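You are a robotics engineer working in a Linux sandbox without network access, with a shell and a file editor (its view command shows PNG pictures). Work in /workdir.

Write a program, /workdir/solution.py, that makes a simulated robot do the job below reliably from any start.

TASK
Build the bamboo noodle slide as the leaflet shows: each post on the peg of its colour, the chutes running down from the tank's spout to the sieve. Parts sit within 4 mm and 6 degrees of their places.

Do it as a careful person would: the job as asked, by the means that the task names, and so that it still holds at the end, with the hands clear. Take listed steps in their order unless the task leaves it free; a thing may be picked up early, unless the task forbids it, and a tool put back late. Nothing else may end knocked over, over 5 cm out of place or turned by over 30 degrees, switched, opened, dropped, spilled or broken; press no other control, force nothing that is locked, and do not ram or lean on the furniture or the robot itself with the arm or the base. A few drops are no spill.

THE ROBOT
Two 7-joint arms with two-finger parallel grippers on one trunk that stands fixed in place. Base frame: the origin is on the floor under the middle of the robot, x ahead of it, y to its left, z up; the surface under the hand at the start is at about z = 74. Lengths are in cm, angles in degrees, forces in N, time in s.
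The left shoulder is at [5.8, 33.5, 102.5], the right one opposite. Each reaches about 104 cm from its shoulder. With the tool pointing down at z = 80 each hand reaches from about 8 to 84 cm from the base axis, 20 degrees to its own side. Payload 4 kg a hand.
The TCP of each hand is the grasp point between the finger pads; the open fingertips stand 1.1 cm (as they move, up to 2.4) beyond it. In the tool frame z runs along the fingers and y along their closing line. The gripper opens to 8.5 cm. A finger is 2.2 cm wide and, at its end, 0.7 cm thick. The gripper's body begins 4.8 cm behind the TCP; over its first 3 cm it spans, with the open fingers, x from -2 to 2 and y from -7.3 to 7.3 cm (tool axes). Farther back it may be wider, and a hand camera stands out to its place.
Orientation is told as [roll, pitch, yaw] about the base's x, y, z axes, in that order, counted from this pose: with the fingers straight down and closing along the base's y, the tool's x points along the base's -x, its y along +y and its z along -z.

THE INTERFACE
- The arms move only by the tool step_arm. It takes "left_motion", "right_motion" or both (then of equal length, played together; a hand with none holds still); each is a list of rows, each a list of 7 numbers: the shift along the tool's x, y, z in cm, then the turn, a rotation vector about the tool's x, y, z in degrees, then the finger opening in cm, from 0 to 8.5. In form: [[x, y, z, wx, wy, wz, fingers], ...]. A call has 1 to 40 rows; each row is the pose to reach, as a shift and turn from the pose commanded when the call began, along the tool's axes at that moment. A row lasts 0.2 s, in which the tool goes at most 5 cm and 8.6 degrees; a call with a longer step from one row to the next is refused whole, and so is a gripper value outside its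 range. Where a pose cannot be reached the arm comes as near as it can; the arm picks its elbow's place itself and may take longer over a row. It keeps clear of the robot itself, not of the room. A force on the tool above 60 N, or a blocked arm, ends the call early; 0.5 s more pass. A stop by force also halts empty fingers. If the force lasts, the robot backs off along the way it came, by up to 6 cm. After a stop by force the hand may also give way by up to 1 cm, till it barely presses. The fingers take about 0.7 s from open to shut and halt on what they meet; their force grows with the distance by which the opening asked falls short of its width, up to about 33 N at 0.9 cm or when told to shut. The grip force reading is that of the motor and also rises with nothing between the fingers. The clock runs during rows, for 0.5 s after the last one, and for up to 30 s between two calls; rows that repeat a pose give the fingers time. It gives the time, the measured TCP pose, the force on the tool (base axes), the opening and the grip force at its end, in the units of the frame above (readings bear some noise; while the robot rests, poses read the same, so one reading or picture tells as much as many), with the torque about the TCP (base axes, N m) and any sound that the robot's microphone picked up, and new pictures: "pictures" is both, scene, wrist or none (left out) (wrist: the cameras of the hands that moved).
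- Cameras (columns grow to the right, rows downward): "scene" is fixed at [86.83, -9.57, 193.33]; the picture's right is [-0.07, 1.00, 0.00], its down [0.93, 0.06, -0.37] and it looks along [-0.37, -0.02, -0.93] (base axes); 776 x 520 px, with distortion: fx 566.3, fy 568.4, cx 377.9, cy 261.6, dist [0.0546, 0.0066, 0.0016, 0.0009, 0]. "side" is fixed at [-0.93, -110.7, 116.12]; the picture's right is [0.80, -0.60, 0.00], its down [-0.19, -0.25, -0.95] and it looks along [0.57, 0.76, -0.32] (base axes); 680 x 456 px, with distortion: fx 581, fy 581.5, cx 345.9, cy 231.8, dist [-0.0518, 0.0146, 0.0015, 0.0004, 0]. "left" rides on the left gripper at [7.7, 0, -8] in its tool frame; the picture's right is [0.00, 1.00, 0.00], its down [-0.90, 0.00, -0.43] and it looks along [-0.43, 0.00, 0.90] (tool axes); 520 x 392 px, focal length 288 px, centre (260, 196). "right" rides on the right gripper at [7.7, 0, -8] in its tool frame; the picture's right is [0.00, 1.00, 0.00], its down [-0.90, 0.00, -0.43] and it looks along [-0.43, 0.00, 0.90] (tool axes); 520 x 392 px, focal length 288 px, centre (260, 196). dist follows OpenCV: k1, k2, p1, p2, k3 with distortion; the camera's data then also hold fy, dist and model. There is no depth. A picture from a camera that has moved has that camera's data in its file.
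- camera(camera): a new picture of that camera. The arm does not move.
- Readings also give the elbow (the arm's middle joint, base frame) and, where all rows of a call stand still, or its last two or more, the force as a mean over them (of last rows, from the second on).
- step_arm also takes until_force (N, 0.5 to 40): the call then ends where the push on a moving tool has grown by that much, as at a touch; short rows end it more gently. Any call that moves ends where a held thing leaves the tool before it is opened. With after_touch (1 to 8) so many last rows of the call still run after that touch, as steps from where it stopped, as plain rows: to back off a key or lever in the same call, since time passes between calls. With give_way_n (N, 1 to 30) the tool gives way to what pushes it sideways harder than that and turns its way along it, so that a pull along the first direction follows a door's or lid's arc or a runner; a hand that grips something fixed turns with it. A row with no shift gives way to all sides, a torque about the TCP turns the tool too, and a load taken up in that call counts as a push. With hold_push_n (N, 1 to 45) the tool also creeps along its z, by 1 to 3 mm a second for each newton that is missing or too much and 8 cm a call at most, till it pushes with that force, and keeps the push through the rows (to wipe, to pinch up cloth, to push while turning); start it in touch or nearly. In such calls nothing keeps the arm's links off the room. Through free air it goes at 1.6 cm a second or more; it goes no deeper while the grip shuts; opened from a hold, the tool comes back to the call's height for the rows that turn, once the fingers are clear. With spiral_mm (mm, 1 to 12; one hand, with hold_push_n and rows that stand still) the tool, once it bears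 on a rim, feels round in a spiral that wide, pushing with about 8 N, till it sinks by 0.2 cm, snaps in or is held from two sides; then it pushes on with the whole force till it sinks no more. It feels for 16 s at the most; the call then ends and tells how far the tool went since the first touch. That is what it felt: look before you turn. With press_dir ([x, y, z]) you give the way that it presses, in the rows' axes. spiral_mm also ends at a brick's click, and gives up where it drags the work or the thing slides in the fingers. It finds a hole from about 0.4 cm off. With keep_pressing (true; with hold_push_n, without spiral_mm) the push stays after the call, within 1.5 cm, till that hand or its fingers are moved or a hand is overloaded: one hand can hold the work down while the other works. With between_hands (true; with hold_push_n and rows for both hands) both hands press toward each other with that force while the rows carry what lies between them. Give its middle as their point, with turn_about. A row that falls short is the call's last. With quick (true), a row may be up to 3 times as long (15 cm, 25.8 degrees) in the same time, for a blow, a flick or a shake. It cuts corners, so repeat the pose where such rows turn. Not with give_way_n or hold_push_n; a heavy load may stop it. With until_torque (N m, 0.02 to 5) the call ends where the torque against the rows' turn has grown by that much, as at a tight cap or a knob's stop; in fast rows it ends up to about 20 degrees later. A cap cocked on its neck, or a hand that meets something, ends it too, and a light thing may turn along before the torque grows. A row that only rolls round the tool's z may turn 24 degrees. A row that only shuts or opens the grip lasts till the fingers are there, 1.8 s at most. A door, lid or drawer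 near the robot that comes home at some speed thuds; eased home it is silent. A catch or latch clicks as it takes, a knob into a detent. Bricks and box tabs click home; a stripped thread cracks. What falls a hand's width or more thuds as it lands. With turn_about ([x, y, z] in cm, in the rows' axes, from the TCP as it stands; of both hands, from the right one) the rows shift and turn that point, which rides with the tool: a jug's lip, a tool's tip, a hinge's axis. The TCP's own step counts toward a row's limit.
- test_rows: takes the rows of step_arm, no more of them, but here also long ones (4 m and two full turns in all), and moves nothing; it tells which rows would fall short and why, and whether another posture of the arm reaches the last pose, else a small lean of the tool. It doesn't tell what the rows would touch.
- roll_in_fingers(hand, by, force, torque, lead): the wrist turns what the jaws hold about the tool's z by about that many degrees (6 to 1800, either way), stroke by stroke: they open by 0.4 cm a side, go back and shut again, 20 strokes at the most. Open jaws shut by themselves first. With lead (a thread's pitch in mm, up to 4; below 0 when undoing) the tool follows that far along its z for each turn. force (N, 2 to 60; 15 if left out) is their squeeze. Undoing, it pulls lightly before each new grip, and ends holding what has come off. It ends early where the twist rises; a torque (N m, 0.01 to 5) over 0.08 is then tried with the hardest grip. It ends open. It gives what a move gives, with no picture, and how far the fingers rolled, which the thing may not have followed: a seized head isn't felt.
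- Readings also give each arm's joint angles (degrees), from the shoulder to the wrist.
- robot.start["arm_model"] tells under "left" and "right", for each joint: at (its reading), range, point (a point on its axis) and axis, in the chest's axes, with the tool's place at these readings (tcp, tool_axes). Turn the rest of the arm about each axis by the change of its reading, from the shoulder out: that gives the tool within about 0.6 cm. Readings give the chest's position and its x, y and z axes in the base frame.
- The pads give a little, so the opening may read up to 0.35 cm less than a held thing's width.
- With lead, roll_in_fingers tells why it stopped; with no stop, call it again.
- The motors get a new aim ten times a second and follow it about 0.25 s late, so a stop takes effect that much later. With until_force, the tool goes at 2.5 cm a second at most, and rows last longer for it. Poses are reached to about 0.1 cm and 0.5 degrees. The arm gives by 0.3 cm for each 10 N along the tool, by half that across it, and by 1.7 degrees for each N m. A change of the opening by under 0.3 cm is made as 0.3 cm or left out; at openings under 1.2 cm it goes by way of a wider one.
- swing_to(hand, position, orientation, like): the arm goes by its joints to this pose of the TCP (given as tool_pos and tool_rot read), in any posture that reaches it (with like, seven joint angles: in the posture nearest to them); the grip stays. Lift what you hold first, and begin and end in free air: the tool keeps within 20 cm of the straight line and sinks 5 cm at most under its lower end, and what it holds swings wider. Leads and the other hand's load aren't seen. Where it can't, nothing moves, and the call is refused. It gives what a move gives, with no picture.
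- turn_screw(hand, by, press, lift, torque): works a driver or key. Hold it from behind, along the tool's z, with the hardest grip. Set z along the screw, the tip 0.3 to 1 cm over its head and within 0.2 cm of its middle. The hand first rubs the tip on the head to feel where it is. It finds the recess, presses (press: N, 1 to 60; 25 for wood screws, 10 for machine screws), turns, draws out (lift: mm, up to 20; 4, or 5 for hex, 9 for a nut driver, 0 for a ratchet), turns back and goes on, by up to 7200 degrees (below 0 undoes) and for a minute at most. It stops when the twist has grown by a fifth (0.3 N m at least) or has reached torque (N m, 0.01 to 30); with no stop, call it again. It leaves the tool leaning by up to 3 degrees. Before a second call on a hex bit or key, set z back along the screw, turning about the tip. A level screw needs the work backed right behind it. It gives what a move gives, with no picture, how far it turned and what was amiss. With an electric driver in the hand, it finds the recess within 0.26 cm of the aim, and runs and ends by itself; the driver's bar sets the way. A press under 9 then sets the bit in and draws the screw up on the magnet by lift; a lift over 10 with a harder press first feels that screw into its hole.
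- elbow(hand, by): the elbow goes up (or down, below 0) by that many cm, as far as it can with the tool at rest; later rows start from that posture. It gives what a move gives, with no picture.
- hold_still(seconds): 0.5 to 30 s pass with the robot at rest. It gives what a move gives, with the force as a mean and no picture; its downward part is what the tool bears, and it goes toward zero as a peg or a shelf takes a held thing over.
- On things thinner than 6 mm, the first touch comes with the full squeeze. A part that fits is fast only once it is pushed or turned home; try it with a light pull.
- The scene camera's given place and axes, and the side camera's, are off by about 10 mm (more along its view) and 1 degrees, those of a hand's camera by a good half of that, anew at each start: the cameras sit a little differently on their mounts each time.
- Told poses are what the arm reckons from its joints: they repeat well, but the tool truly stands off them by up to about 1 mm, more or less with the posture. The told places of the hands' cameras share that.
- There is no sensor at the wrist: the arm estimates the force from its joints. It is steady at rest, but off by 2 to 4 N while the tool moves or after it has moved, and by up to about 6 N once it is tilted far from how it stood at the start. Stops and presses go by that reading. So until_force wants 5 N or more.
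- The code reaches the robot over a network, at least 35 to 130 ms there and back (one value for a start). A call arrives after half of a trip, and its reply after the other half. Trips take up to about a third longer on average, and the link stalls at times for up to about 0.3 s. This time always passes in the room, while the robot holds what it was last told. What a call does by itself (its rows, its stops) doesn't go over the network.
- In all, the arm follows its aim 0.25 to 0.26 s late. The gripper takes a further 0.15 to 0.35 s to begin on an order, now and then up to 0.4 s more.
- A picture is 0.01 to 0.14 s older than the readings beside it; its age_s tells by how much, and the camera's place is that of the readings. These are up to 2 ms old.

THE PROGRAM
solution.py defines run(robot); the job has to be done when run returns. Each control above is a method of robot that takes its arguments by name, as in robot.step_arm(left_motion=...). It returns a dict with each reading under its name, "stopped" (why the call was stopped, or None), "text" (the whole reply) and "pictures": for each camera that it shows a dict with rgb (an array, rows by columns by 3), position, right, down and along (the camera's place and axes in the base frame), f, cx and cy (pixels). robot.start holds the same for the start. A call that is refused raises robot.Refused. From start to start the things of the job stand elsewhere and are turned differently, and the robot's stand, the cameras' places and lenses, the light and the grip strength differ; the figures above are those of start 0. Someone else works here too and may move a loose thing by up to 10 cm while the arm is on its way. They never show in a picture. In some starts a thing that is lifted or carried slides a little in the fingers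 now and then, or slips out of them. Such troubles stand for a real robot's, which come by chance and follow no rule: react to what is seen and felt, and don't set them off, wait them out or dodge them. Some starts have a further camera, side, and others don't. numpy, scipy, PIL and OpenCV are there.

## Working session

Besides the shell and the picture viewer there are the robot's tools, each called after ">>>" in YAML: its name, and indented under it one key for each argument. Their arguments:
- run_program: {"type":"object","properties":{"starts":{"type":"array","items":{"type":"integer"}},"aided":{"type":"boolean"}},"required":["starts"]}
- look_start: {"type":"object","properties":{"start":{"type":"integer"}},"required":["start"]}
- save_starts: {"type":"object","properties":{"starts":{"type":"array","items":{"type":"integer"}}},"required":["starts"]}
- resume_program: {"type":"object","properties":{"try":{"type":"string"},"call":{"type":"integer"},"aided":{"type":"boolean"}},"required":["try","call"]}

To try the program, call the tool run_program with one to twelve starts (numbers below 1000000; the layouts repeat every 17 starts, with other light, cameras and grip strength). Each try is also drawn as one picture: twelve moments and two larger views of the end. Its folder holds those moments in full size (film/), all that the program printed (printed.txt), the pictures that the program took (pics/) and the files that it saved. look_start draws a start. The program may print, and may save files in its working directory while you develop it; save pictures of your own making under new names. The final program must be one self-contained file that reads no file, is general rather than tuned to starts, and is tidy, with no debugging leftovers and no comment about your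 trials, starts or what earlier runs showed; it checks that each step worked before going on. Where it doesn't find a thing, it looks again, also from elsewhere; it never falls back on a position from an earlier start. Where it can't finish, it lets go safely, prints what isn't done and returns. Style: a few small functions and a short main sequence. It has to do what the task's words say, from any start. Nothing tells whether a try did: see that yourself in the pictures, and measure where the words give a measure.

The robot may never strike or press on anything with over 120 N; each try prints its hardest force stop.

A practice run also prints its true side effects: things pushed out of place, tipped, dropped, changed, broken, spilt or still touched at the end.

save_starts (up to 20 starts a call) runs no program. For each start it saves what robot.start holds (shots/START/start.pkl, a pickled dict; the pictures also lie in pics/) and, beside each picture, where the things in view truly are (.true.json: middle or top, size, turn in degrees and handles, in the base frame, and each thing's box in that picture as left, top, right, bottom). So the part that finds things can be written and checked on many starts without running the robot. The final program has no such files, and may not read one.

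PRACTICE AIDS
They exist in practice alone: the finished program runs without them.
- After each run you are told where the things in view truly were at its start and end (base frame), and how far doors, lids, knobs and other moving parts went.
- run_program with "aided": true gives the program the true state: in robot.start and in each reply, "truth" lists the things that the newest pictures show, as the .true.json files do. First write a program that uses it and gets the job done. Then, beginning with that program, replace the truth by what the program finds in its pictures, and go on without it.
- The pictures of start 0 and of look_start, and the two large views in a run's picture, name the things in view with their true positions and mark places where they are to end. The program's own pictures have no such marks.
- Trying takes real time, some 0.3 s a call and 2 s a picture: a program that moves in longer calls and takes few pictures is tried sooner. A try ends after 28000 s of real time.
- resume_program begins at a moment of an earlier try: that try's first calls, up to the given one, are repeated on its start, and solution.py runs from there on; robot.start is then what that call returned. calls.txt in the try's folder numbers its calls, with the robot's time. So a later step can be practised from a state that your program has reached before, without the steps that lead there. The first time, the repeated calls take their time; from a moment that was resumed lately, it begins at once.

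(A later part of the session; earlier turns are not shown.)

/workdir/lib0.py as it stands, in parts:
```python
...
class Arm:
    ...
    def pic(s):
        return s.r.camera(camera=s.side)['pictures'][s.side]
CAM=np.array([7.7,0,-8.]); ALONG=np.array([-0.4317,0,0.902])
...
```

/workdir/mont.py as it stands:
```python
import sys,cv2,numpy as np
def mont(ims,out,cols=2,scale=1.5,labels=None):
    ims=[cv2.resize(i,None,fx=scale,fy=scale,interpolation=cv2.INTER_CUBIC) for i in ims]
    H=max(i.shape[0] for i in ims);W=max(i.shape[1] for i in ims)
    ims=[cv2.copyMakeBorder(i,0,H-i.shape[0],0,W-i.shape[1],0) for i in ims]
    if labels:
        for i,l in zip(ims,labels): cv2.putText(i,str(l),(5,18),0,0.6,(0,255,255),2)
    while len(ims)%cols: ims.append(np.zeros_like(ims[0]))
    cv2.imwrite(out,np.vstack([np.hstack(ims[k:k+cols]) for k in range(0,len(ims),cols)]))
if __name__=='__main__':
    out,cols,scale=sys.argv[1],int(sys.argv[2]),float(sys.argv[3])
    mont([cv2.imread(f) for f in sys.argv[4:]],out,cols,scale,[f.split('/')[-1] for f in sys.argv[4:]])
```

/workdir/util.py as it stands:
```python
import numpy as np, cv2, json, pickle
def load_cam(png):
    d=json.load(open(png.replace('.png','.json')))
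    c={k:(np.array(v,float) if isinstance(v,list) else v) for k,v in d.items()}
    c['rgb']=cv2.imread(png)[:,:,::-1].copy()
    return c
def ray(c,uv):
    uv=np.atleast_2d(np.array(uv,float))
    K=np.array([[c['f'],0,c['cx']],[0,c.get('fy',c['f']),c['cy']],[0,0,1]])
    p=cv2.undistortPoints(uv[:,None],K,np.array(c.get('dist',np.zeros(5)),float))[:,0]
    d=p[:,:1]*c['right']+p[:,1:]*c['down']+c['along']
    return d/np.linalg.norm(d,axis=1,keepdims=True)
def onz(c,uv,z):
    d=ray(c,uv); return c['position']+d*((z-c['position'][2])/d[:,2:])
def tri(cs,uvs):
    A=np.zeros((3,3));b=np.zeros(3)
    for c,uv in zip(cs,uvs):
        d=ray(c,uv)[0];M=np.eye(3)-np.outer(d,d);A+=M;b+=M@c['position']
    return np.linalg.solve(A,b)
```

>>> run_program:
  starts: [0,2,6,10]
  aided: true

```text
start 0: the program ran to its end; ended at 47 s after 22 calls; force stops 0; side effects: none; picture: runs/005_start0/film.png
truly, at the start (base frame, cm): noodle slide base middle [48.6, -19.4, 75.7], turned -91.0 degrees; red-banded bamboo post middle [51.0, 3.0, 77.3], turned -90.0 degrees; red-banded bamboo post middle [37.2, 14.3, 77.3], turned -138.0 degrees; yellow-banded bamboo post middle [51.0, 9.2, 79.2], turned -90.0 degrees; yellow-banded bamboo post middle [61.6, 36.2, 78.4], turned -4.0 degrees; blue-banded bamboo post middle [51.0, 15.4, 81.1], turned -90.0 degrees; blue-banded bamboo post middle [57.8, 15.4, 81.1], turned -90.0 degrees; white-banded bamboo post middle [51.0, 21.6, 82.8], turned -90.0 degrees; white-banded bamboo post middle [57.8, 21.6, 82.8], turned -90.0 degrees; bamboo chute middle [44.6, -49.6, 77.2], turned 90.0 degrees; bamboo chute middle [51.4, -49.6, 77.2], turned 90.0 degrees; bamboo chute middle [73.7, -59.7, 76.4], turned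 -122.0 degrees; bamboo water tank middle [35.6, 24.9, 78.5], turned -142.0 degrees; cane spout middle [54.3, 5.4, 75.4], turned -91.0 degrees; tank lid middle [49.2, 30.4, 75.3], turned -135.0 degrees; striped dipping cup middle [43.2, 11.7, 77.1], turned -90.0 degrees
truly, at the end (base frame, cm): noodle slide base middle [48.6, -19.4, 75.7], turned -91.0 degrees; red-banded bamboo post middle [51.0, 3.0, 77.3], turned -90.0 degrees; red-banded bamboo post middle [37.2, 14.3, 77.3], turned -138.0 degrees; yellow-banded bamboo post middle [51.0, 9.2, 79.2], turned -90.0 degrees; yellow-banded bamboo post middle [61.6, 36.2, 78.4], turned -4.0 degrees; blue-banded bamboo post middle [51.0, 15.4, 81.1], turned -90.0 degrees; blue-banded bamboo post middle [57.8, 15.4, 81.1], turned -90.0 degrees; white-banded bamboo post middle [51.0, 21.6, 82.8], turned -90.0 degrees; white-banded bamboo post middle [57.8, 21.6, 82.8], turned -90.0 degrees; bamboo chute middle [44.6, -49.6, 77.2], turned 90.0 degrees; bamboo chute middle [51.4, -49.6, 77.2], turned 90.0 degrees; bamboo chute middle [73.7, -59.7, 76.4], turned -122.0 degrees; bamboo water tank middle [35.6, 24.9, 78.5], turned -142.0 degrees; cane spout middle [54.3, 5.4, 75.4], turned -91.0 degrees; tank lid middle [49.2, 30.4, 75.3], turned -135.0 degrees; striped dipping cup middle [43.2, 11.7, 77.1], turned -90.0 degrees
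22 21
survey right [-0.  -0.1  0. ] [-0.2, 18.4, -36.5, 78.1, 4.2, 96.5, 144.3] 15 6.5
survey right [ 0.1  0.  -0. ] [-56.9, 20.2, -62.3, 82.9, 16.7, 98.8, 175.4] 24 8.6
survey right [-0.   6.4 -0.1] [-72.0, 46.9, -92.6, 69.2, 48.3, 117.6, 175.5] 68 10.1
survey right [-19.8  -1.3  -0.2] [-67.9, 47.4, -90.4, 65.9, 49.4, 117.9, 175.3] 67 10.9
survey right [-0.1  0.  -0. ] [1.3, 45.4, -5.8, 28.5, 3.4, 117.5, 175.3] 7 14.4
calib right [ 0.1 -0.1  0. ] [3.7, 23.2, -20.3, 79.1, 3.8, 89.3, 156.6] 10 16.8
calib right [ 0.  -0.1 -0. ] [24.4, 24.2, -3.5, 80.3, 0.9, 74.9, 62.1] 3 19.8
calib right [0.  0.1 0.1] [27.2, 25.1, 18.1, 71.7, -6.6, 78.7, -9.1] -9 22.8
survey left [-0.   0.2  0. ] [-53.8, 28.8, -84.0, 84.6, 23.1, 102.0, 151.2] 41 32.6
survey left [-0.1  0.1 -0.2] [1.1, 45.6, -6.4, 28.5, 3.8, 117.5, 175.0] 8 36.1
survey left [ 1.6 20.7  0.1] [5.4, 45.8, -9.5, 27.4, 4.6, 117.8, 168.9] 11 37.3
survey left [-0.   0.  -0.1] [24.3, 22.1, -17.4, 70.1, -1.1, 97.1, 138.9] 9 39.3
calib left [-0.1 -0.   0.1] [42.7, 24.5, -22.6, 79.9, 15.1, 70.2, 143.1] 12 40.8
calib left [-2.  -0.8 -0.3] [14.6, 69.5, -117.3, 64.2, 82.4, 117.1, 175.0] 106 44.3
calib left [-11.8   3.7  -0.3] [14.6, 69.5, -117.3, 64.3, 82.4, 117.1, 175.0] 106 45.0
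real 57.73531699180603

start 2: the program ran to its end; ended at 48 s after 22 calls; force stops 0; side effects: none; picture: runs/005_start2/film.png
truly, at the start (base frame, cm): noodle slide base middle [41.9, -8.5, 75.7], turned -90.0 degrees; red-banded bamboo post middle [46.0, 13.0, 77.3], turned -90.0 degrees; red-banded bamboo post middle [65.2, 33.0, 76.5], turned 56.0 degrees; yellow-banded bamboo post middle [46.0, 19.2, 79.2], turned -90.0 degrees; yellow-banded bamboo post middle [23.9, 23.3, 78.4], turned 105.0 degrees; blue-banded bamboo post middle [46.0, 25.4, 81.1], turned -90.0 degrees; blue-banded bamboo post middle [52.8, 25.4, 81.1], turned -90.0 degrees; white-banded bamboo post middle [46.0, 31.6, 82.8], turned -90.0 degrees; white-banded bamboo post middle [52.8, 31.6, 82.8], turned -90.0 degrees; bamboo chute middle [42.3, -40.5, 77.2], turned 83.0 degrees; bamboo chute middle [49.0, -41.3, 77.2], turned 83.0 degrees; bamboo chute middle [63.1, -46.5, 75.7], turned 72.0 degrees; bamboo water tank middle [44.1, 40.6, 78.0], turned -121.0 degrees; cane spout middle [50.1, 12.3, 75.4], turned 107.0 degrees; tank lid middle [32.0, 41.9, 75.3], turned -159.0 degrees; striped dipping cup middle [38.8, 19.4, 77.1], turned 11.0 degrees
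truly, at the end (base frame, cm): noodle slide base middle [41.9, -8.5, 75.7], turned -90.0 degrees; red-banded bamboo post middle [46.0, 13.0, 77.3], turned -90.0 degrees; red-banded bamboo post middle [65.2, 33.0, 76.5], turned 56.0 degrees; yellow-banded bamboo post middle [46.0, 19.2, 79.2], turned -90.0 degrees; yellow-banded bamboo post middle [23.9, 23.3, 78.4], turned 105.0 degrees; blue-banded bamboo post middle [46.0, 25.4, 81.1], turned -90.0 degrees; blue-banded bamboo post middle [52.8, 25.4, 81.1], turned -90.0 degrees; white-banded bamboo post middle [46.0, 31.6, 82.8], turned -90.0 degrees; white-banded bamboo post middle [52.8, 31.6, 82.8], turned -90.0 degrees; bamboo chute middle [42.3, -40.5, 77.2], turned 83.0 degrees; bamboo chute middle [49.0, -41.3, 77.2], turned 83.0 degrees; bamboo chute middle [63.1, -46.5, 75.7], turned 72.0 degrees; bamboo water tank middle [44.1, 40.6, 78.0], turned -121.0 degrees; cane spout middle [50.1, 12.3, 75.4], turned 107.0 degrees; tank lid middle [32.0, 41.9, 75.3], turned -159.0 degrees; striped dipping cup middle [38.8, 19.4, 77.1], turned 11.0 degrees
-17 3
survey right [-0. -0. -0.] [22.6, 14.9, -3.2, 79.2, -4.4, 96.3, 154.0] 2 4.9
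survey right [0.1 0.1 0.1] [-56.3, 20.1, -61.7, 82.8, 16.7, 99.1, 175.1] 24 8.2
survey right [ 0.   6.6 -0. ] [-72.0, 46.7, -92.7, 69.2, 48.2, 117.5, 175.2] 68 9.8
survey right [-19.9  -1.2  -0.1] [-68.3, 47.2, -90.8, 66.3, 49.5, 117.6, 175.3] 67 11.4
survey right [-0.1  0.  -0.2] [1.1, 45.4, -6.6, 28.6, 3.9, 117.5, 175.2] 8 14.9
calib right [ 0.2 -0.1  0.3] [19.7, 21.0, -19.2, 81.6, 0.1, 87.1, 141.6] 9 17.7
calib right [-0.1  0.   0.1] [42.0, 25.1, -0.2, 78.7, -0.4, 75.6, 48.2] 1 21.5
calib right [-0.   0.  -0.1] [45.1, 22.7, 21.6, 76.0, -6.0, 77.4, -23.6] -9 24.5
survey left [-0.  -0.1 -0. ] [16.0, 9.4, 21.5, 86.8, -2.3, 96.2, -174.7] -5 33.8
survey left [-0.5  0.2  0. ] [9.2, 44.3, 24.3, 31.4, -16.7, 117.4, -175.6] -18 35.5
survey left [ 1.2 22.8 -0.1] [15.9, 44.7, 36.7, 33.0, -25.3, 117.8, -175.4] -29 36.4
survey left [ 0.   0.1 -0.2] [77.5, 44.0, 95.8, 72.6, -45.1, 117.4, -175.3] -67 38.5
calib left [4.2 1.7 3.3] [100.3, 42.2, 104.3, 90.8, -42.5, 99.6, -163.2] -65 39.9
calib left [0. 0. 0.] [80.5, 30.3, 76.9, 87.9, -34.0, 84.9, -92.4] -40 42.6
calib left [ 0.  -0.1 -0. ] [55.3, 41.3, 55.4, 58.8, -36.3, 96.7, -50.7] -39 44.7
real 57.2983820438385

start 6: the program ran to its end; ended at 47 s after 22 calls; force stops 0; side effects: none; picture: runs/005_start6/film.png
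truly, at the start (base frame, cm): noodle slide base middle [46.6, -23.3, 75.7], turned -90.0 degrees; red-banded bamboo post middle [47.5, -2.7, 77.3], turned 106.0 degrees; red-banded bamboo post middle [33.0, 22.4, 75.2], turned -3.0 degrees; yellow-banded bamboo post middle [51.0, 4.2, 79.2], turned -90.0 degrees; yellow-banded bamboo post middle [74.9, 17.2, 78.4], turned -128.0 degrees; blue-banded bamboo post middle [51.0, 10.4, 81.1], turned -90.0 degrees; blue-banded bamboo post middle [57.8, 10.4, 81.1], turned -90.0 degrees; white-banded bamboo post middle [51.0, 16.6, 82.8], turned -90.0 degrees; white-banded bamboo post middle [57.8, 16.6, 82.8], turned -90.0 degrees; bamboo chute middle [46.9, -55.1, 77.2], turned 92.0 degrees; bamboo chute middle [53.7, -54.8, 77.2], turned 92.0 degrees; bamboo chute middle [60.5, -54.6, 77.2], turned -88.0 degrees; bamboo water tank middle [39.5, 21.9, 78.5], turned -4.0 degrees; cane spout middle [63.5, 23.6, 74.6], turned 13.0 degrees; tank lid middle [55.0, 25.6, 75.3], turned 148.0 degrees; striped dipping cup middle [40.7, 2.6, 77.1], turned 171.0 degrees
truly, at the end (base frame, cm): noodle slide base middle [46.6, -23.3, 75.7], turned -90.0 degrees; red-banded bamboo post middle [47.5, -2.7, 77.3], turned 106.0 degrees; red-banded bamboo post middle [33.0, 22.4, 75.2], turned -3.0 degrees; yellow-banded bamboo post middle [51.0, 4.2, 79.2], turned -90.0 degrees; yellow-banded bamboo post middle [74.9, 17.2, 78.4], turned -128.0 degrees; blue-banded bamboo post middle [51.0, 10.4, 81.1], turned -90.0 degrees; blue-banded bamboo post middle [57.8, 10.4, 81.1], turned -90.0 degrees; white-banded bamboo post middle [51.0, 16.6, 82.8], turned -90.0 degrees; white-banded bamboo post middle [57.8, 16.6, 82.8], turned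 -90.0 degrees; bamboo chute middle [46.9, -55.1, 77.2], turned 92.0 degrees; bamboo chute middle [53.7, -54.8, 77.2], turned 92.0 degrees; bamboo chute middle [60.5, -54.6, 77.2], turned -88.0 degrees; bamboo water tank middle [39.5, 21.9, 78.5], turned -4.0 degrees; cane spout middle [63.5, 23.6, 74.6], turned 13.0 degrees; tank lid middle [55.0, 25.6, 75.3], turned 148.0 degrees; striped dipping cup middle [40.7, 2.6, 77.1], turned 171.0 degrees
10 17
survey right [-0.  0. -0.] [-6.0, 20.7, -46.4, 77.8, 7.4, 96.9, 140.6] 20 6.2
survey right [ 0.1  0.  -0. ] [-57.6, 20.2, -62.7, 83.1, 16.5, 98.6, 175.7] 25 8.3
survey right [-0.   6.5 -0. ] [-72.2, 46.7, -92.8, 69.4, 48.3, 117.4, 175.2] 67 10.0
survey right [-19.9  -1.2  -0.1] [-67.9, 47.4, -90.6, 66.0, 49.5, 118.0, 175.3] 67 10.8
survey right [-0.  -0.1  0. ] [1.4, 45.5, -5.7, 28.0, 3.5, 117.8, 175.4] 7 14.3
calib right [-0.   0.1  0.1] [-4.9, 19.4, -25.2, 85.0, 4.5, 87.5, 159.6] 11 16.2
calib right [ 0.1  0.  -0. ] [16.6, 20.4, -9.9, 86.5, 3.1, 73.2, 63.4] 5 19.3
calib right [-0.  0.  0.] [18.1, 20.8, 9.2, 77.7, -2.7, 76.3, -8.2] -4 22.3
survey left [ 0. -0. -0.] [-52.6, 29.1, -83.6, 84.4, 23.3, 102.5, 150.5] 41 31.0
survey left [-0.1  0.1  0.1] [0.9, 45.2, -6.2, 28.7, 3.2, 117.4, 175.5] 7 34.6
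survey left [ 1.3 18.5  0.1] [8.1, 45.8, -7.4, 27.6, 2.8, 117.6, 167.2] 8 35.7
survey left [ 0.1 -0.  -0.1] [23.2, 22.7, -19.2, 69.5, -0.3, 97.6, 138.6] 10 38.3
calib left [ 0.1  0.  -0. ] [47.2, 28.1, -24.3, 74.9, 18.0, 72.7, 137.1] 14 40.0
calib left [-1.8 -0.6 -0.2] [20.2, 69.4, -116.8, 60.6, 84.2, 117.2, 175.4] 106 43.8
calib left [-11.5   4.   -0.3] [20.1, 69.5, -116.7, 60.7, 84.1, 117.1, 175.3] 106 44.7
real 58.096062660217285

start 10: the program ran to its end; ended at 51 s after 22 calls; force stops 0; side effects: none; picture: runs/005_start10/film.png
truly, at the start (base frame, cm): noodle slide base middle [43.9, -25.4, 75.7], turned 2.0 degrees; red-banded bamboo post middle [44.1, -2.9, 77.3], turned -66.0 degrees; red-banded bamboo post middle [54.8, 0.1, 77.3], turned -53.0 degrees; yellow-banded bamboo post middle [46.0, 4.2, 79.2], turned -90.0 degrees; yellow-banded bamboo post middle [50.6, -0.6, 79.2], turned -173.0 degrees; blue-banded bamboo post middle [46.0, 10.4, 81.1], turned -90.0 degrees; blue-banded bamboo post middle [52.8, 10.4, 81.1], turned -90.0 degrees; white-banded bamboo post middle [46.0, 16.6, 82.8], turned -90.0 degrees; white-banded bamboo post middle [52.8, 16.6, 82.8], turned -90.0 degrees; bamboo chute middle [39.5, -54.1, 77.2], turned 89.0 degrees; bamboo chute middle [46.3, -54.2, 77.2], turned 89.0 degrees; bamboo chute middle [55.6, -57.6, 76.9], turned -113.0 degrees; bamboo water tank middle [60.1, 27.6, 78.0], turned 36.0 degrees; cane spout middle [32.2, 15.4, 75.4], turned -118.0 degrees; tank lid middle [56.6, -6.7, 75.8], turned -170.0 degrees; striped dipping cup middle [39.2, 8.6, 77.1], turned 99.0 degrees
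truly, at the end (base frame, cm): noodle slide base middle [43.9, -25.4, 75.7], turned 2.0 degrees; red-banded bamboo post middle [44.1, -2.9, 77.3], turned -66.0 degrees; red-banded bamboo post middle [54.8, 0.1, 77.3], turned -53.0 degrees; yellow-banded bamboo post middle [46.0, 4.2, 79.2], turned -90.0 degrees; yellow-banded bamboo post middle [50.6, -0.6, 79.2], turned -173.0 degrees; blue-banded bamboo post middle [46.0, 10.4, 81.1], turned -90.0 degrees; blue-banded bamboo post middle [52.8, 10.4, 81.1], turned -90.0 degrees; white-banded bamboo post middle [46.0, 16.6, 82.8], turned -90.0 degrees; white-banded bamboo post middle [52.8, 16.6, 82.8], turned -90.0 degrees; bamboo chute middle [39.5, -54.1, 77.2], turned 89.0 degrees; bamboo chute middle [46.3, -54.2, 77.2], turned 89.0 degrees; bamboo chute middle [55.6, -57.6, 76.9], turned -113.0 degrees; bamboo water tank middle [60.1, 27.6, 78.0], turned 36.0 degrees; cane spout middle [32.2, 15.4, 75.4], turned -118.0 degrees; tank lid middle [56.6, -6.7, 75.8], turned -170.0 degrees; striped dipping cup middle [39.2, 8.6, 77.1], turned 99.0 degrees
16 28
survey right [ 0. -0. -0.] [-10.3, 22.8, -54.5, 77.8, 10.6, 97.3, 137.0] 25 8.0
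survey right [ 0.2  0.2 -0. ] [-56.2, 20.5, -61.9, 82.7, 16.8, 99.1, 174.9] 25 10.6
survey right [-0.   6.2 -0.2] [-72.4, 47.3, -93.3, 69.3, 48.9, 117.5, 175.5] 68 12.3
survey right [-19.9  -1.6  -0.3] [-68.5, 47.7, -91.2, 66.4, 50.1, 117.6, 175.1] 68 13.9
survey right [-0.2  0.   0.1] [0.9, 45.2, -6.9, 28.7, 3.9, 117.6, 175.5] 8 17.4
calib right [0.1 0.  0.1] [-12.4, 15.9, -30.6, 90.2, 4.8, 86.1, 161.2] 10 19.4
calib right [ 0.   0.  -0.1] [9.4, 16.7, -17.1, 92.5, 4.5, 71.5, 62.7] 6 22.4
calib right [ 0.1 -0.1  0.1] [10.8, 16.7, 1.3, 83.3, 0.3, 74.4, -8.6] 0 25.5
survey left [-0.1  0.1  0. ] [-53.9, 29.3, -84.7, 84.6, 23.3, 102.2, 150.2] 42 35.4
survey left [-0.1 -0.1 -0.1] [1.1, 45.6, -7.4, 28.4, 4.6, 117.7, 175.0] 9 39.0
survey left [ 1.6 19.5  0.2] [6.3, 45.5, -10.9, 27.9, 5.6, 117.1, 167.5] 12 40.3
survey left [-0.  -0.1  0.1] [23.7, 22.4, -18.5, 69.6, -0.6, 97.6, 138.4] 10 43.1
calib left [-0.1  0.  -0.1] [51.4, 29.0, -24.2, 73.6, 18.3, 73.7, 133.6] 15 45.0
calib left [-1.1 -0.5 -0.1] [23.5, 69.1, -116.2, 59.3, 84.0, 117.4, 175.6] 105 48.2
calib left [-10.9   4.1  -0.1] [23.4, 69.1, -116.1, 59.7, 83.9, 117.3, 175.3] 105 49.1
real 61.99807262420654
```

```bash
cd /workdir; ls runs; ls -la --time-style=full-iso runs/*/solution.py runs/*/exp.pkl | awk '{print $7,$9}'
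```

```text
002_start0
003_start0
004_start0
005_start0
005_start10
005_start2
005_start6
11:40:41.246539588 runs/002_start0/solution.py
11:44:29.203598691 runs/003_start0/solution.py
11:51:55.040425259 runs/004_start0/exp.pkl
11:50:33.088521432 runs/004_start0/solution.py
11:55:44.992433663 runs/005_start0/exp.pkl
11:54:45.979377108 runs/005_start0/solution.py
11:55:52.136433925 runs/005_start10/exp.pkl
11:54:49.174300478 runs/005_start10/solution.py
11:55:47.276433747 runs/005_start2/exp.pkl
11:54:49.007496908 runs/005_start2/solution.py
11:55:45.352433677 runs/005_start6/exp.pkl
11:54:45.796816819 runs/005_start6/solution.py
```

```bash
cd /workdir; python3 -c "
import pickle
from mont import *
ims=[]
for s in (0,2,6,10):
    log=pickle.load(open(f'runs/005_start{s}/exp.pkl','rb'))
    ims+=[log[i][2]['rgb'][::-1,::-1,::-1].copy() for i in (4,6,8)]
mont(ims,'v/a.png',3,1)
"
```

```text
(no output)
```

View /workdir/v/a.png

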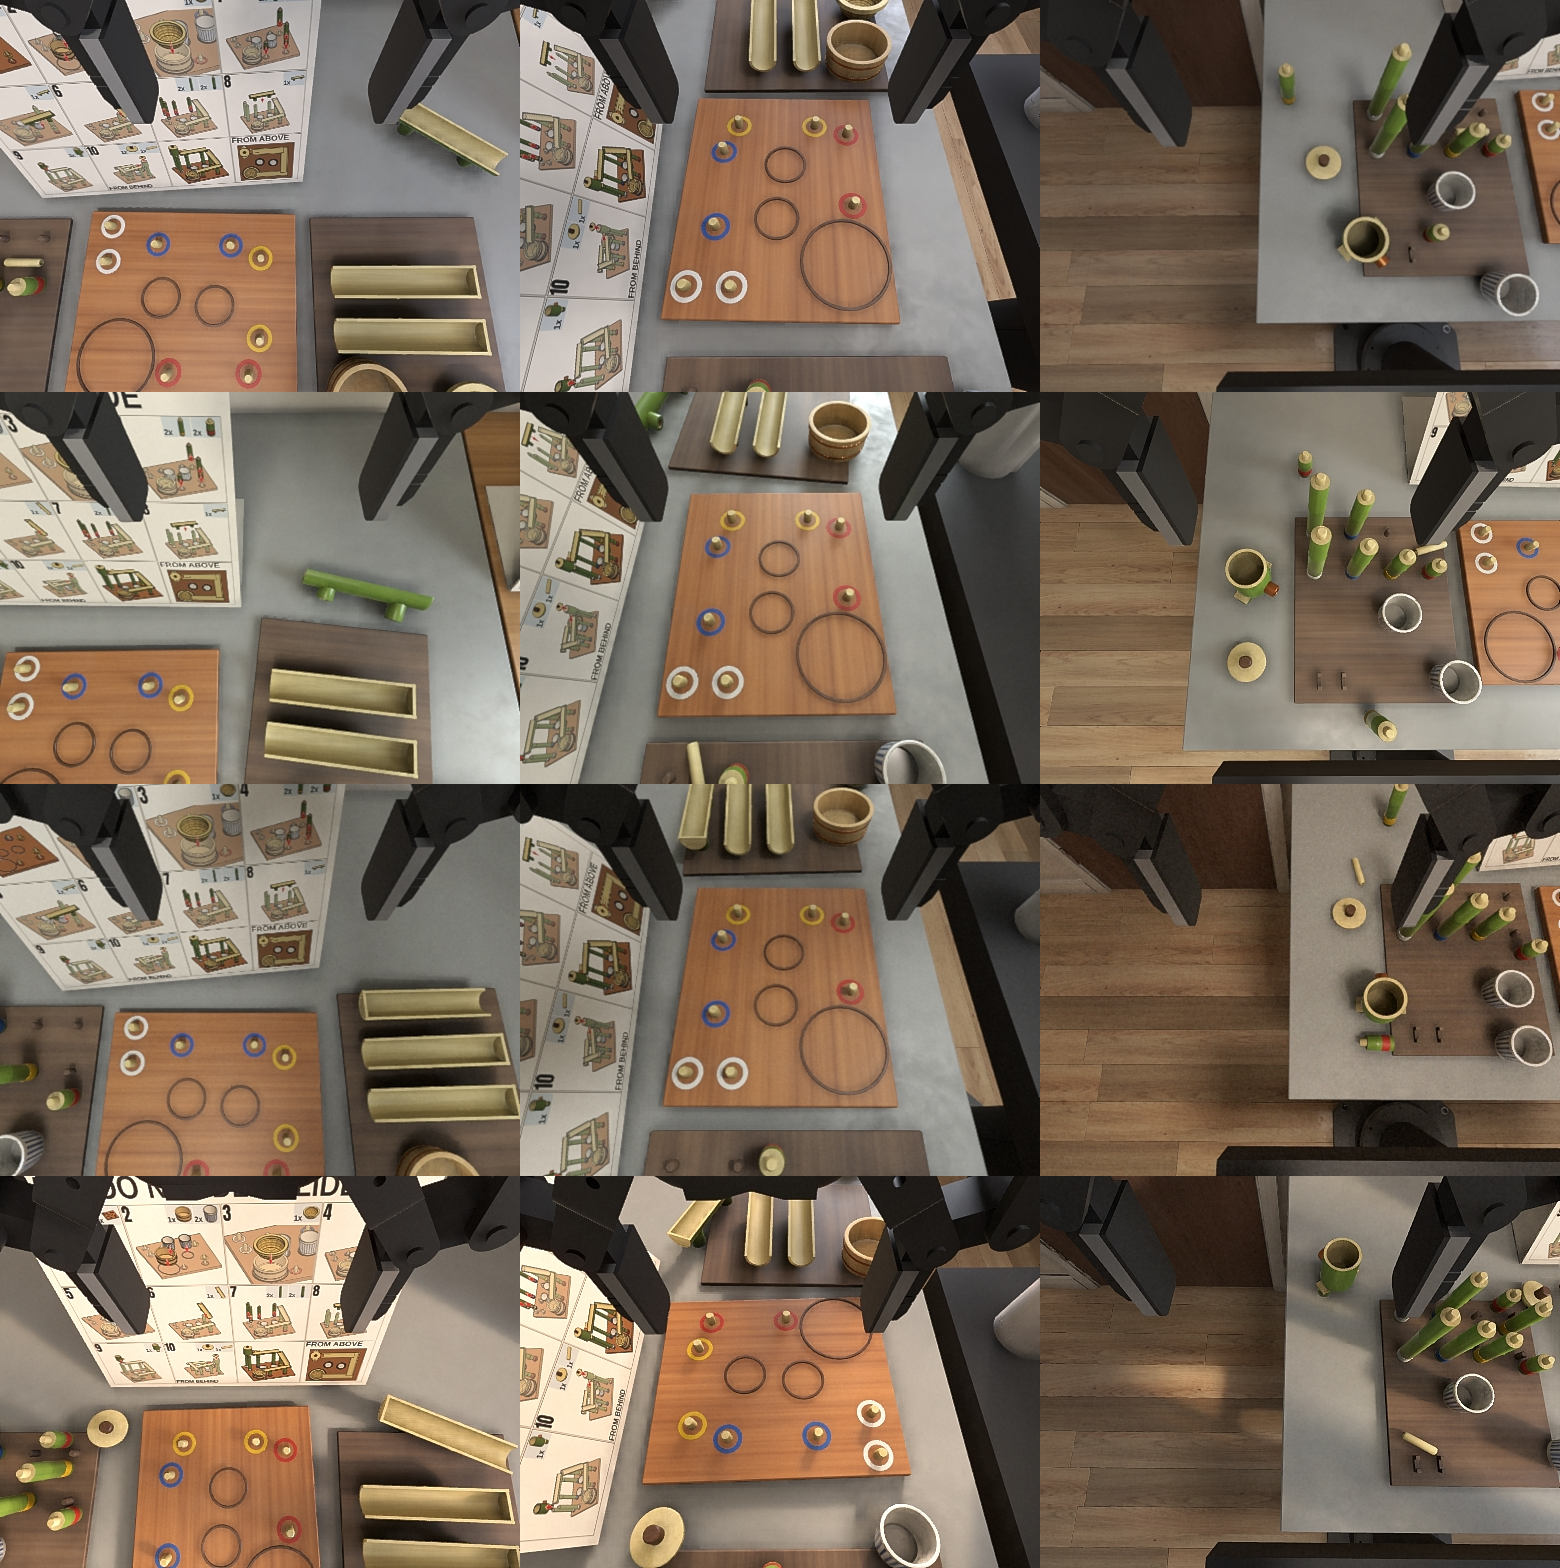

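```bash
cd /workdir; mkdir -p src; cat > src/a_geometry.py <<'EOF'
"""Builds the bamboo noodle slide of the leaflet.

The hand cameras are calibrated on the base, every part is found by fitting its model to the pictures, and each
part is measured again before it is gripped, in the fingers, and once it is in its place. Units: cm, degrees, N.
"""
import itertools

import cv2
import numpy as np
from numpy.linalg import inv, norm
from scipy import ndimage
from scipy.spatial import cKDTree
from scipy.spatial.transform import Rotation

# ---------------------------------------------------------------- frames

UP = np.array([0.0, 0.0, 1.0])


def frame(rotation=np.eye(3), place=(0, 0, 0)):
    T = np.eye(4)
    T[:3, :3], T[:3, 3] = rotation, place
    return T


def shift(x=0.0, y=0.0, z=0.0):
    return frame(place=(x, y, z))


def turn(x=0.0, y=0.0, z=0.0):
    """A turn given as a rotation vector."""
    return frame(cv2.Rodrigues(np.radians([x, y, z], dtype=float))[0])


def turn_of(T):
    return Rotation.from_matrix(T[:3, :3]).as_rotvec(degrees=True)


def moved(T, points):
    return np.asarray(points, float) @ T[:3, :3].T + T[:3, 3]


def unit(v):
    return v / np.maximum(norm(v, axis=-1, keepdims=True), 1e-9)


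def angle(a, b):
    return np.degrees(np.arccos(np.clip(unit(np.asarray(a, float)) @ unit(np.asarray(b, float)), -1, 1)))


def heading(v):
    return np.degrees(np.arctan2(v[1], v[0]))


def nudged(T, step, about=(0, 0, 0)):
    """T shifted by step[:3] and turned by step[3:] (outer axes) about one of its own points."""
    pivot = moved(T, about)
    return shift(*(pivot + step[:3])) @ turn(*step[3:]) @ shift(*-pivot) @ T


def spaced(length, step):
    """Fractions of a length, evenly spread about a step apart."""
    count = max(1, int(np.ceil(length / step)))
    return (np.arange(count) + 0.5) / count


# ---------------------------------------------------------------- solids

class Box:
    def __init__(self, T, size, paint):
        self.T, self.back, self.half, self.paint = T, inv(T), np.array(size) / 2, paint
        self.centre, self.radius = T[:3, 3], norm(self.half)

    def hit(self, eye, rays):
        """Depth and paint where rays (in the solid's frame) first meet it."""
        rays = np.where(np.abs(rays) < 1e-9, 1e-9, rays)
        middle, reach = -eye / rays, self.half / np.abs(rays)
        enter, leave = (middle - reach).max(1), (middle + reach).min(1)
        return np.where((enter < leave) & (enter > 0), enter, np.inf), np.full(len(rays), self.paint)

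    def edges(self, eye, step):
        """Points on the lines that may show as edges from the eye, and the lines' directions."""
        points, along = [], []
        for axis, a, b in itertools.product(range(3), (-1, 1), (-1, 1)):
            s = 2 * spaced(2 * self.half[axis], step) - 1
            points.append(np.roll(np.c_[s, a + 0 * s, b + 0 * s], axis, 1) * self.half)
            along.append(np.tile(np.eye(3)[axis], (len(s), 1)))
        return np.vstack(points), np.vstack(along)

    def skin(self, step):
        grid = np.meshgrid(*[np.linspace(-1, 1, int(2 * h / step) + 2) for h in self.half])
        points = np.stack(grid, -1).reshape(-1, 3)
        return points[np.abs(points).max(1) == 1] * self.half


class Lathe:
    """A profile of (radius, height, paint of the next stretch) spun about z; a half one keeps only x > 0.

    The profile runs outward along the bottom, up the outside and inward along the top.
    """

    def __init__(self, T, profile, half=False):
        self.T, self.back, self.is_half = T, inv(T), half
        self.corners = np.array([p[:2] for p in profile], float)
        self.paints = np.array([p[2] for p in profile[:-1]])
        self.start, self.run = self.corners[:-1], np.diff(self.corners, axis=0)
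        self.a, self.b = unit(self.run)[:, 1], -unit(self.run)[:, 0]
        self.c = self.a * self.start[:, 0] + self.b * self.start[:, 1]
        middle = (self.corners[:, 1].min() + self.corners[:, 1].max()) / 2
        self.centre, self.radius = moved(T, (0, 0, middle)), norm(self.corners - (0, middle), axis=1).max()

    def hit(self, eye, rays):
        a, b, (x, y, z) = self.a, self.b, rays.T[:, :, None]
        k = self.c - b * eye[2]
        A = a * a * (x * x + y * y) - (b * z) ** 2
        B = a * a * (eye[0] * x + eye[1] * y) + k * b * z
        C = a * a * (eye[0] ** 2 + eye[1] ** 2) - k * k
        with np.errstate(all="ignore"):
            t = np.where(a == 0, k / np.minimum(b * z, -1e-9), (-B - np.sign(a) * np.sqrt(B * B - A * C)) / A)
            r = np.hypot(eye[0] + t * x, eye[1] + t * y) - self.start[:, 0]
            h = eye[2] + t * z - self.start[:, 1]
            s = (r * self.run[:, 0] + h * self.run[:, 1]) / (self.run ** 2).sum(1)
            good = (t > 0) & (s >= 0) & (s <= 1) & (np.abs(a * r + b * h) < 1e-3)
            if self.is_half:
                good &= eye[0] + t * x > 0
        t = np.where(good, t, np.inf)
        return t.min(1), self.paints[t.argmin(1)]

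    def circle(self, r, z, step):
        w = 2 * np.pi * spaced(2 * np.pi * r, step)
        return np.c_[r * np.cos(w), r * np.sin(w), z + 0 * w], np.c_[-np.sin(w), np.cos(w), 0 * w]

    def edges(self, eye, step):
        lines = [self.circle(r, z, step) for r, z in np.unique(self.corners, axis=0) if r > 0]
        for start, run, a, b, c in zip(self.start, self.run, self.a, self.b, self.c):
            lean, reach = c - b * eye[2], a * np.hypot(eye[0], eye[1])
            for side in (-1, 1) if abs(lean) < abs(reach) else ():
                w = np.arctan2(eye[1], eye[0]) + side * np.arccos(lean / reach)
                plane = np.array([[np.cos(w), np.sin(w), 0], [0, 0, 1]])
                s = spaced(norm(run), step)[:, None]
                lines.append(((start + s * run) @ plane, unit(run @ plane) + 0 * s))
        points, along = (np.vstack(column) for column in zip(*lines))
        keep = (points[:, 0] > 0) | (not self.is_half)
        return points[keep], along[keep]

    def skin(self, step):
        rings = [start + s * run for start, run in zip(self.start, self.run)
                 for s in np.linspace(0, 1, int(norm(run) / step) + 2)[:-1]] + [self.corners[-1]]
        points = np.vstack([self.circle(r, z, step)[0] for r, z in rings])
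        return points[(points[:, 0] > 0) | (not self.is_half)]


class Shape:
    """Solids joined rigidly."""

    def __init__(self, name, solids, step=0.4):
        self.name, self.solids = name, solids
        self.skin = np.vstack([moved(s.T, s.skin(step)) for s in solids])
        self.centre = (self.skin.min(0) + self.skin.max(0)) / 2
        self.radius = norm(self.skin - self.centre, axis=1).max() + 0.1


class Thing:
    """A shape at a pose."""

    def __init__(self, shape, T):
        self.shape, self.T = shape, T

    @property
    def centre(self):
        return moved(self.T, self.shape.centre)

    @property
    def skin(self):
        return moved(self.T, self.shape.skin)


def passing(eye, rays, ball):
    """Which rays pass through the ball that holds a shape or solid."""
    to = ball.centre - eye
    return np.flatnonzero(to @ to - (rays @ to) ** 2 < ball.radius ** 2)


def cast(things, eye, rays):
    """Depth, paint and index of the thing that each unit ray meets first (inf, 0, -1 where it meets none)."""
    depth, paint, owner = np.full(len(rays), np.inf), np.zeros(len(rays), int), np.full(len(rays), -1)
    for index, thing in enumerate(things):
        own_eye, own_rays = (eye - thing.T[:3, 3]) @ thing.T[:3, :3], rays @ thing.T[:3, :3]
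        near = passing(own_eye, own_rays, thing.shape)
        for solid in thing.shape.solids if len(near) else ():
            some = near[passing(own_eye, own_rays[near], solid)]
            if len(some):
                t, p = solid.hit(moved(solid.back, own_eye), own_rays[some] @ solid.T[:3, :3])
                first = t < depth[some]
                depth[some[first]], paint[some[first]], owner[some[first]] = t[first], p[first], index
    return depth, paint, owner

EOF
cat > calib0.py <<'EOF'
# offline: ring centres + mount for start 0, from colour blobs
import pickle, numpy as np, cv2
exec(open('src/a_geometry.py').read())
from scipy.optimize import least_squares
from util import *
log=pickle.load(open('runs/003_start0/exp2.pkl','rb'))
c=log[0][2]['pictures']['right']
for k in (0,8):
  c=log[k][2]['pictures']['right']
  B=shift(48.6,-19.4,75.6)@turn(z=-91)
  xs,ys=np.meshgrid(np.arange(-17,17,0.04),np.arange(14.5,-14.5,-0.04))
  P=moved(B,np.stack([xs,ys,0*xs],-1))-c['position']
  z=P@c['along'];u=P@c['right']/z*c['f']+c['cx']-.5;v=P@c['down']/z*c['f']+c['cy']-.5
  im=cv2.remap(c['rgb'][:,:,::-1].copy(),u.astype('f4'),v.astype('f4'),cv2.INTER_CUBIC)
  for g in range(-16,17,2):
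    x=int((g+17)/.04);cv2.line(im,(x,0),(x,8),(0,255,0));cv2.putText(im,str(g),(x-8,20),0,.4,(0,255,0))
    y=int((14.5-g)/.04);cv2.line(im,(0,y),(8,y),(0,255,0));cv2.putText(im,str(g),(10,y+4),0,.4,(0,255,0))
  cv2.imwrite(f'v/r{k}.png',im)
EOF
python3 calib0.py
```

```text
(no output)
```

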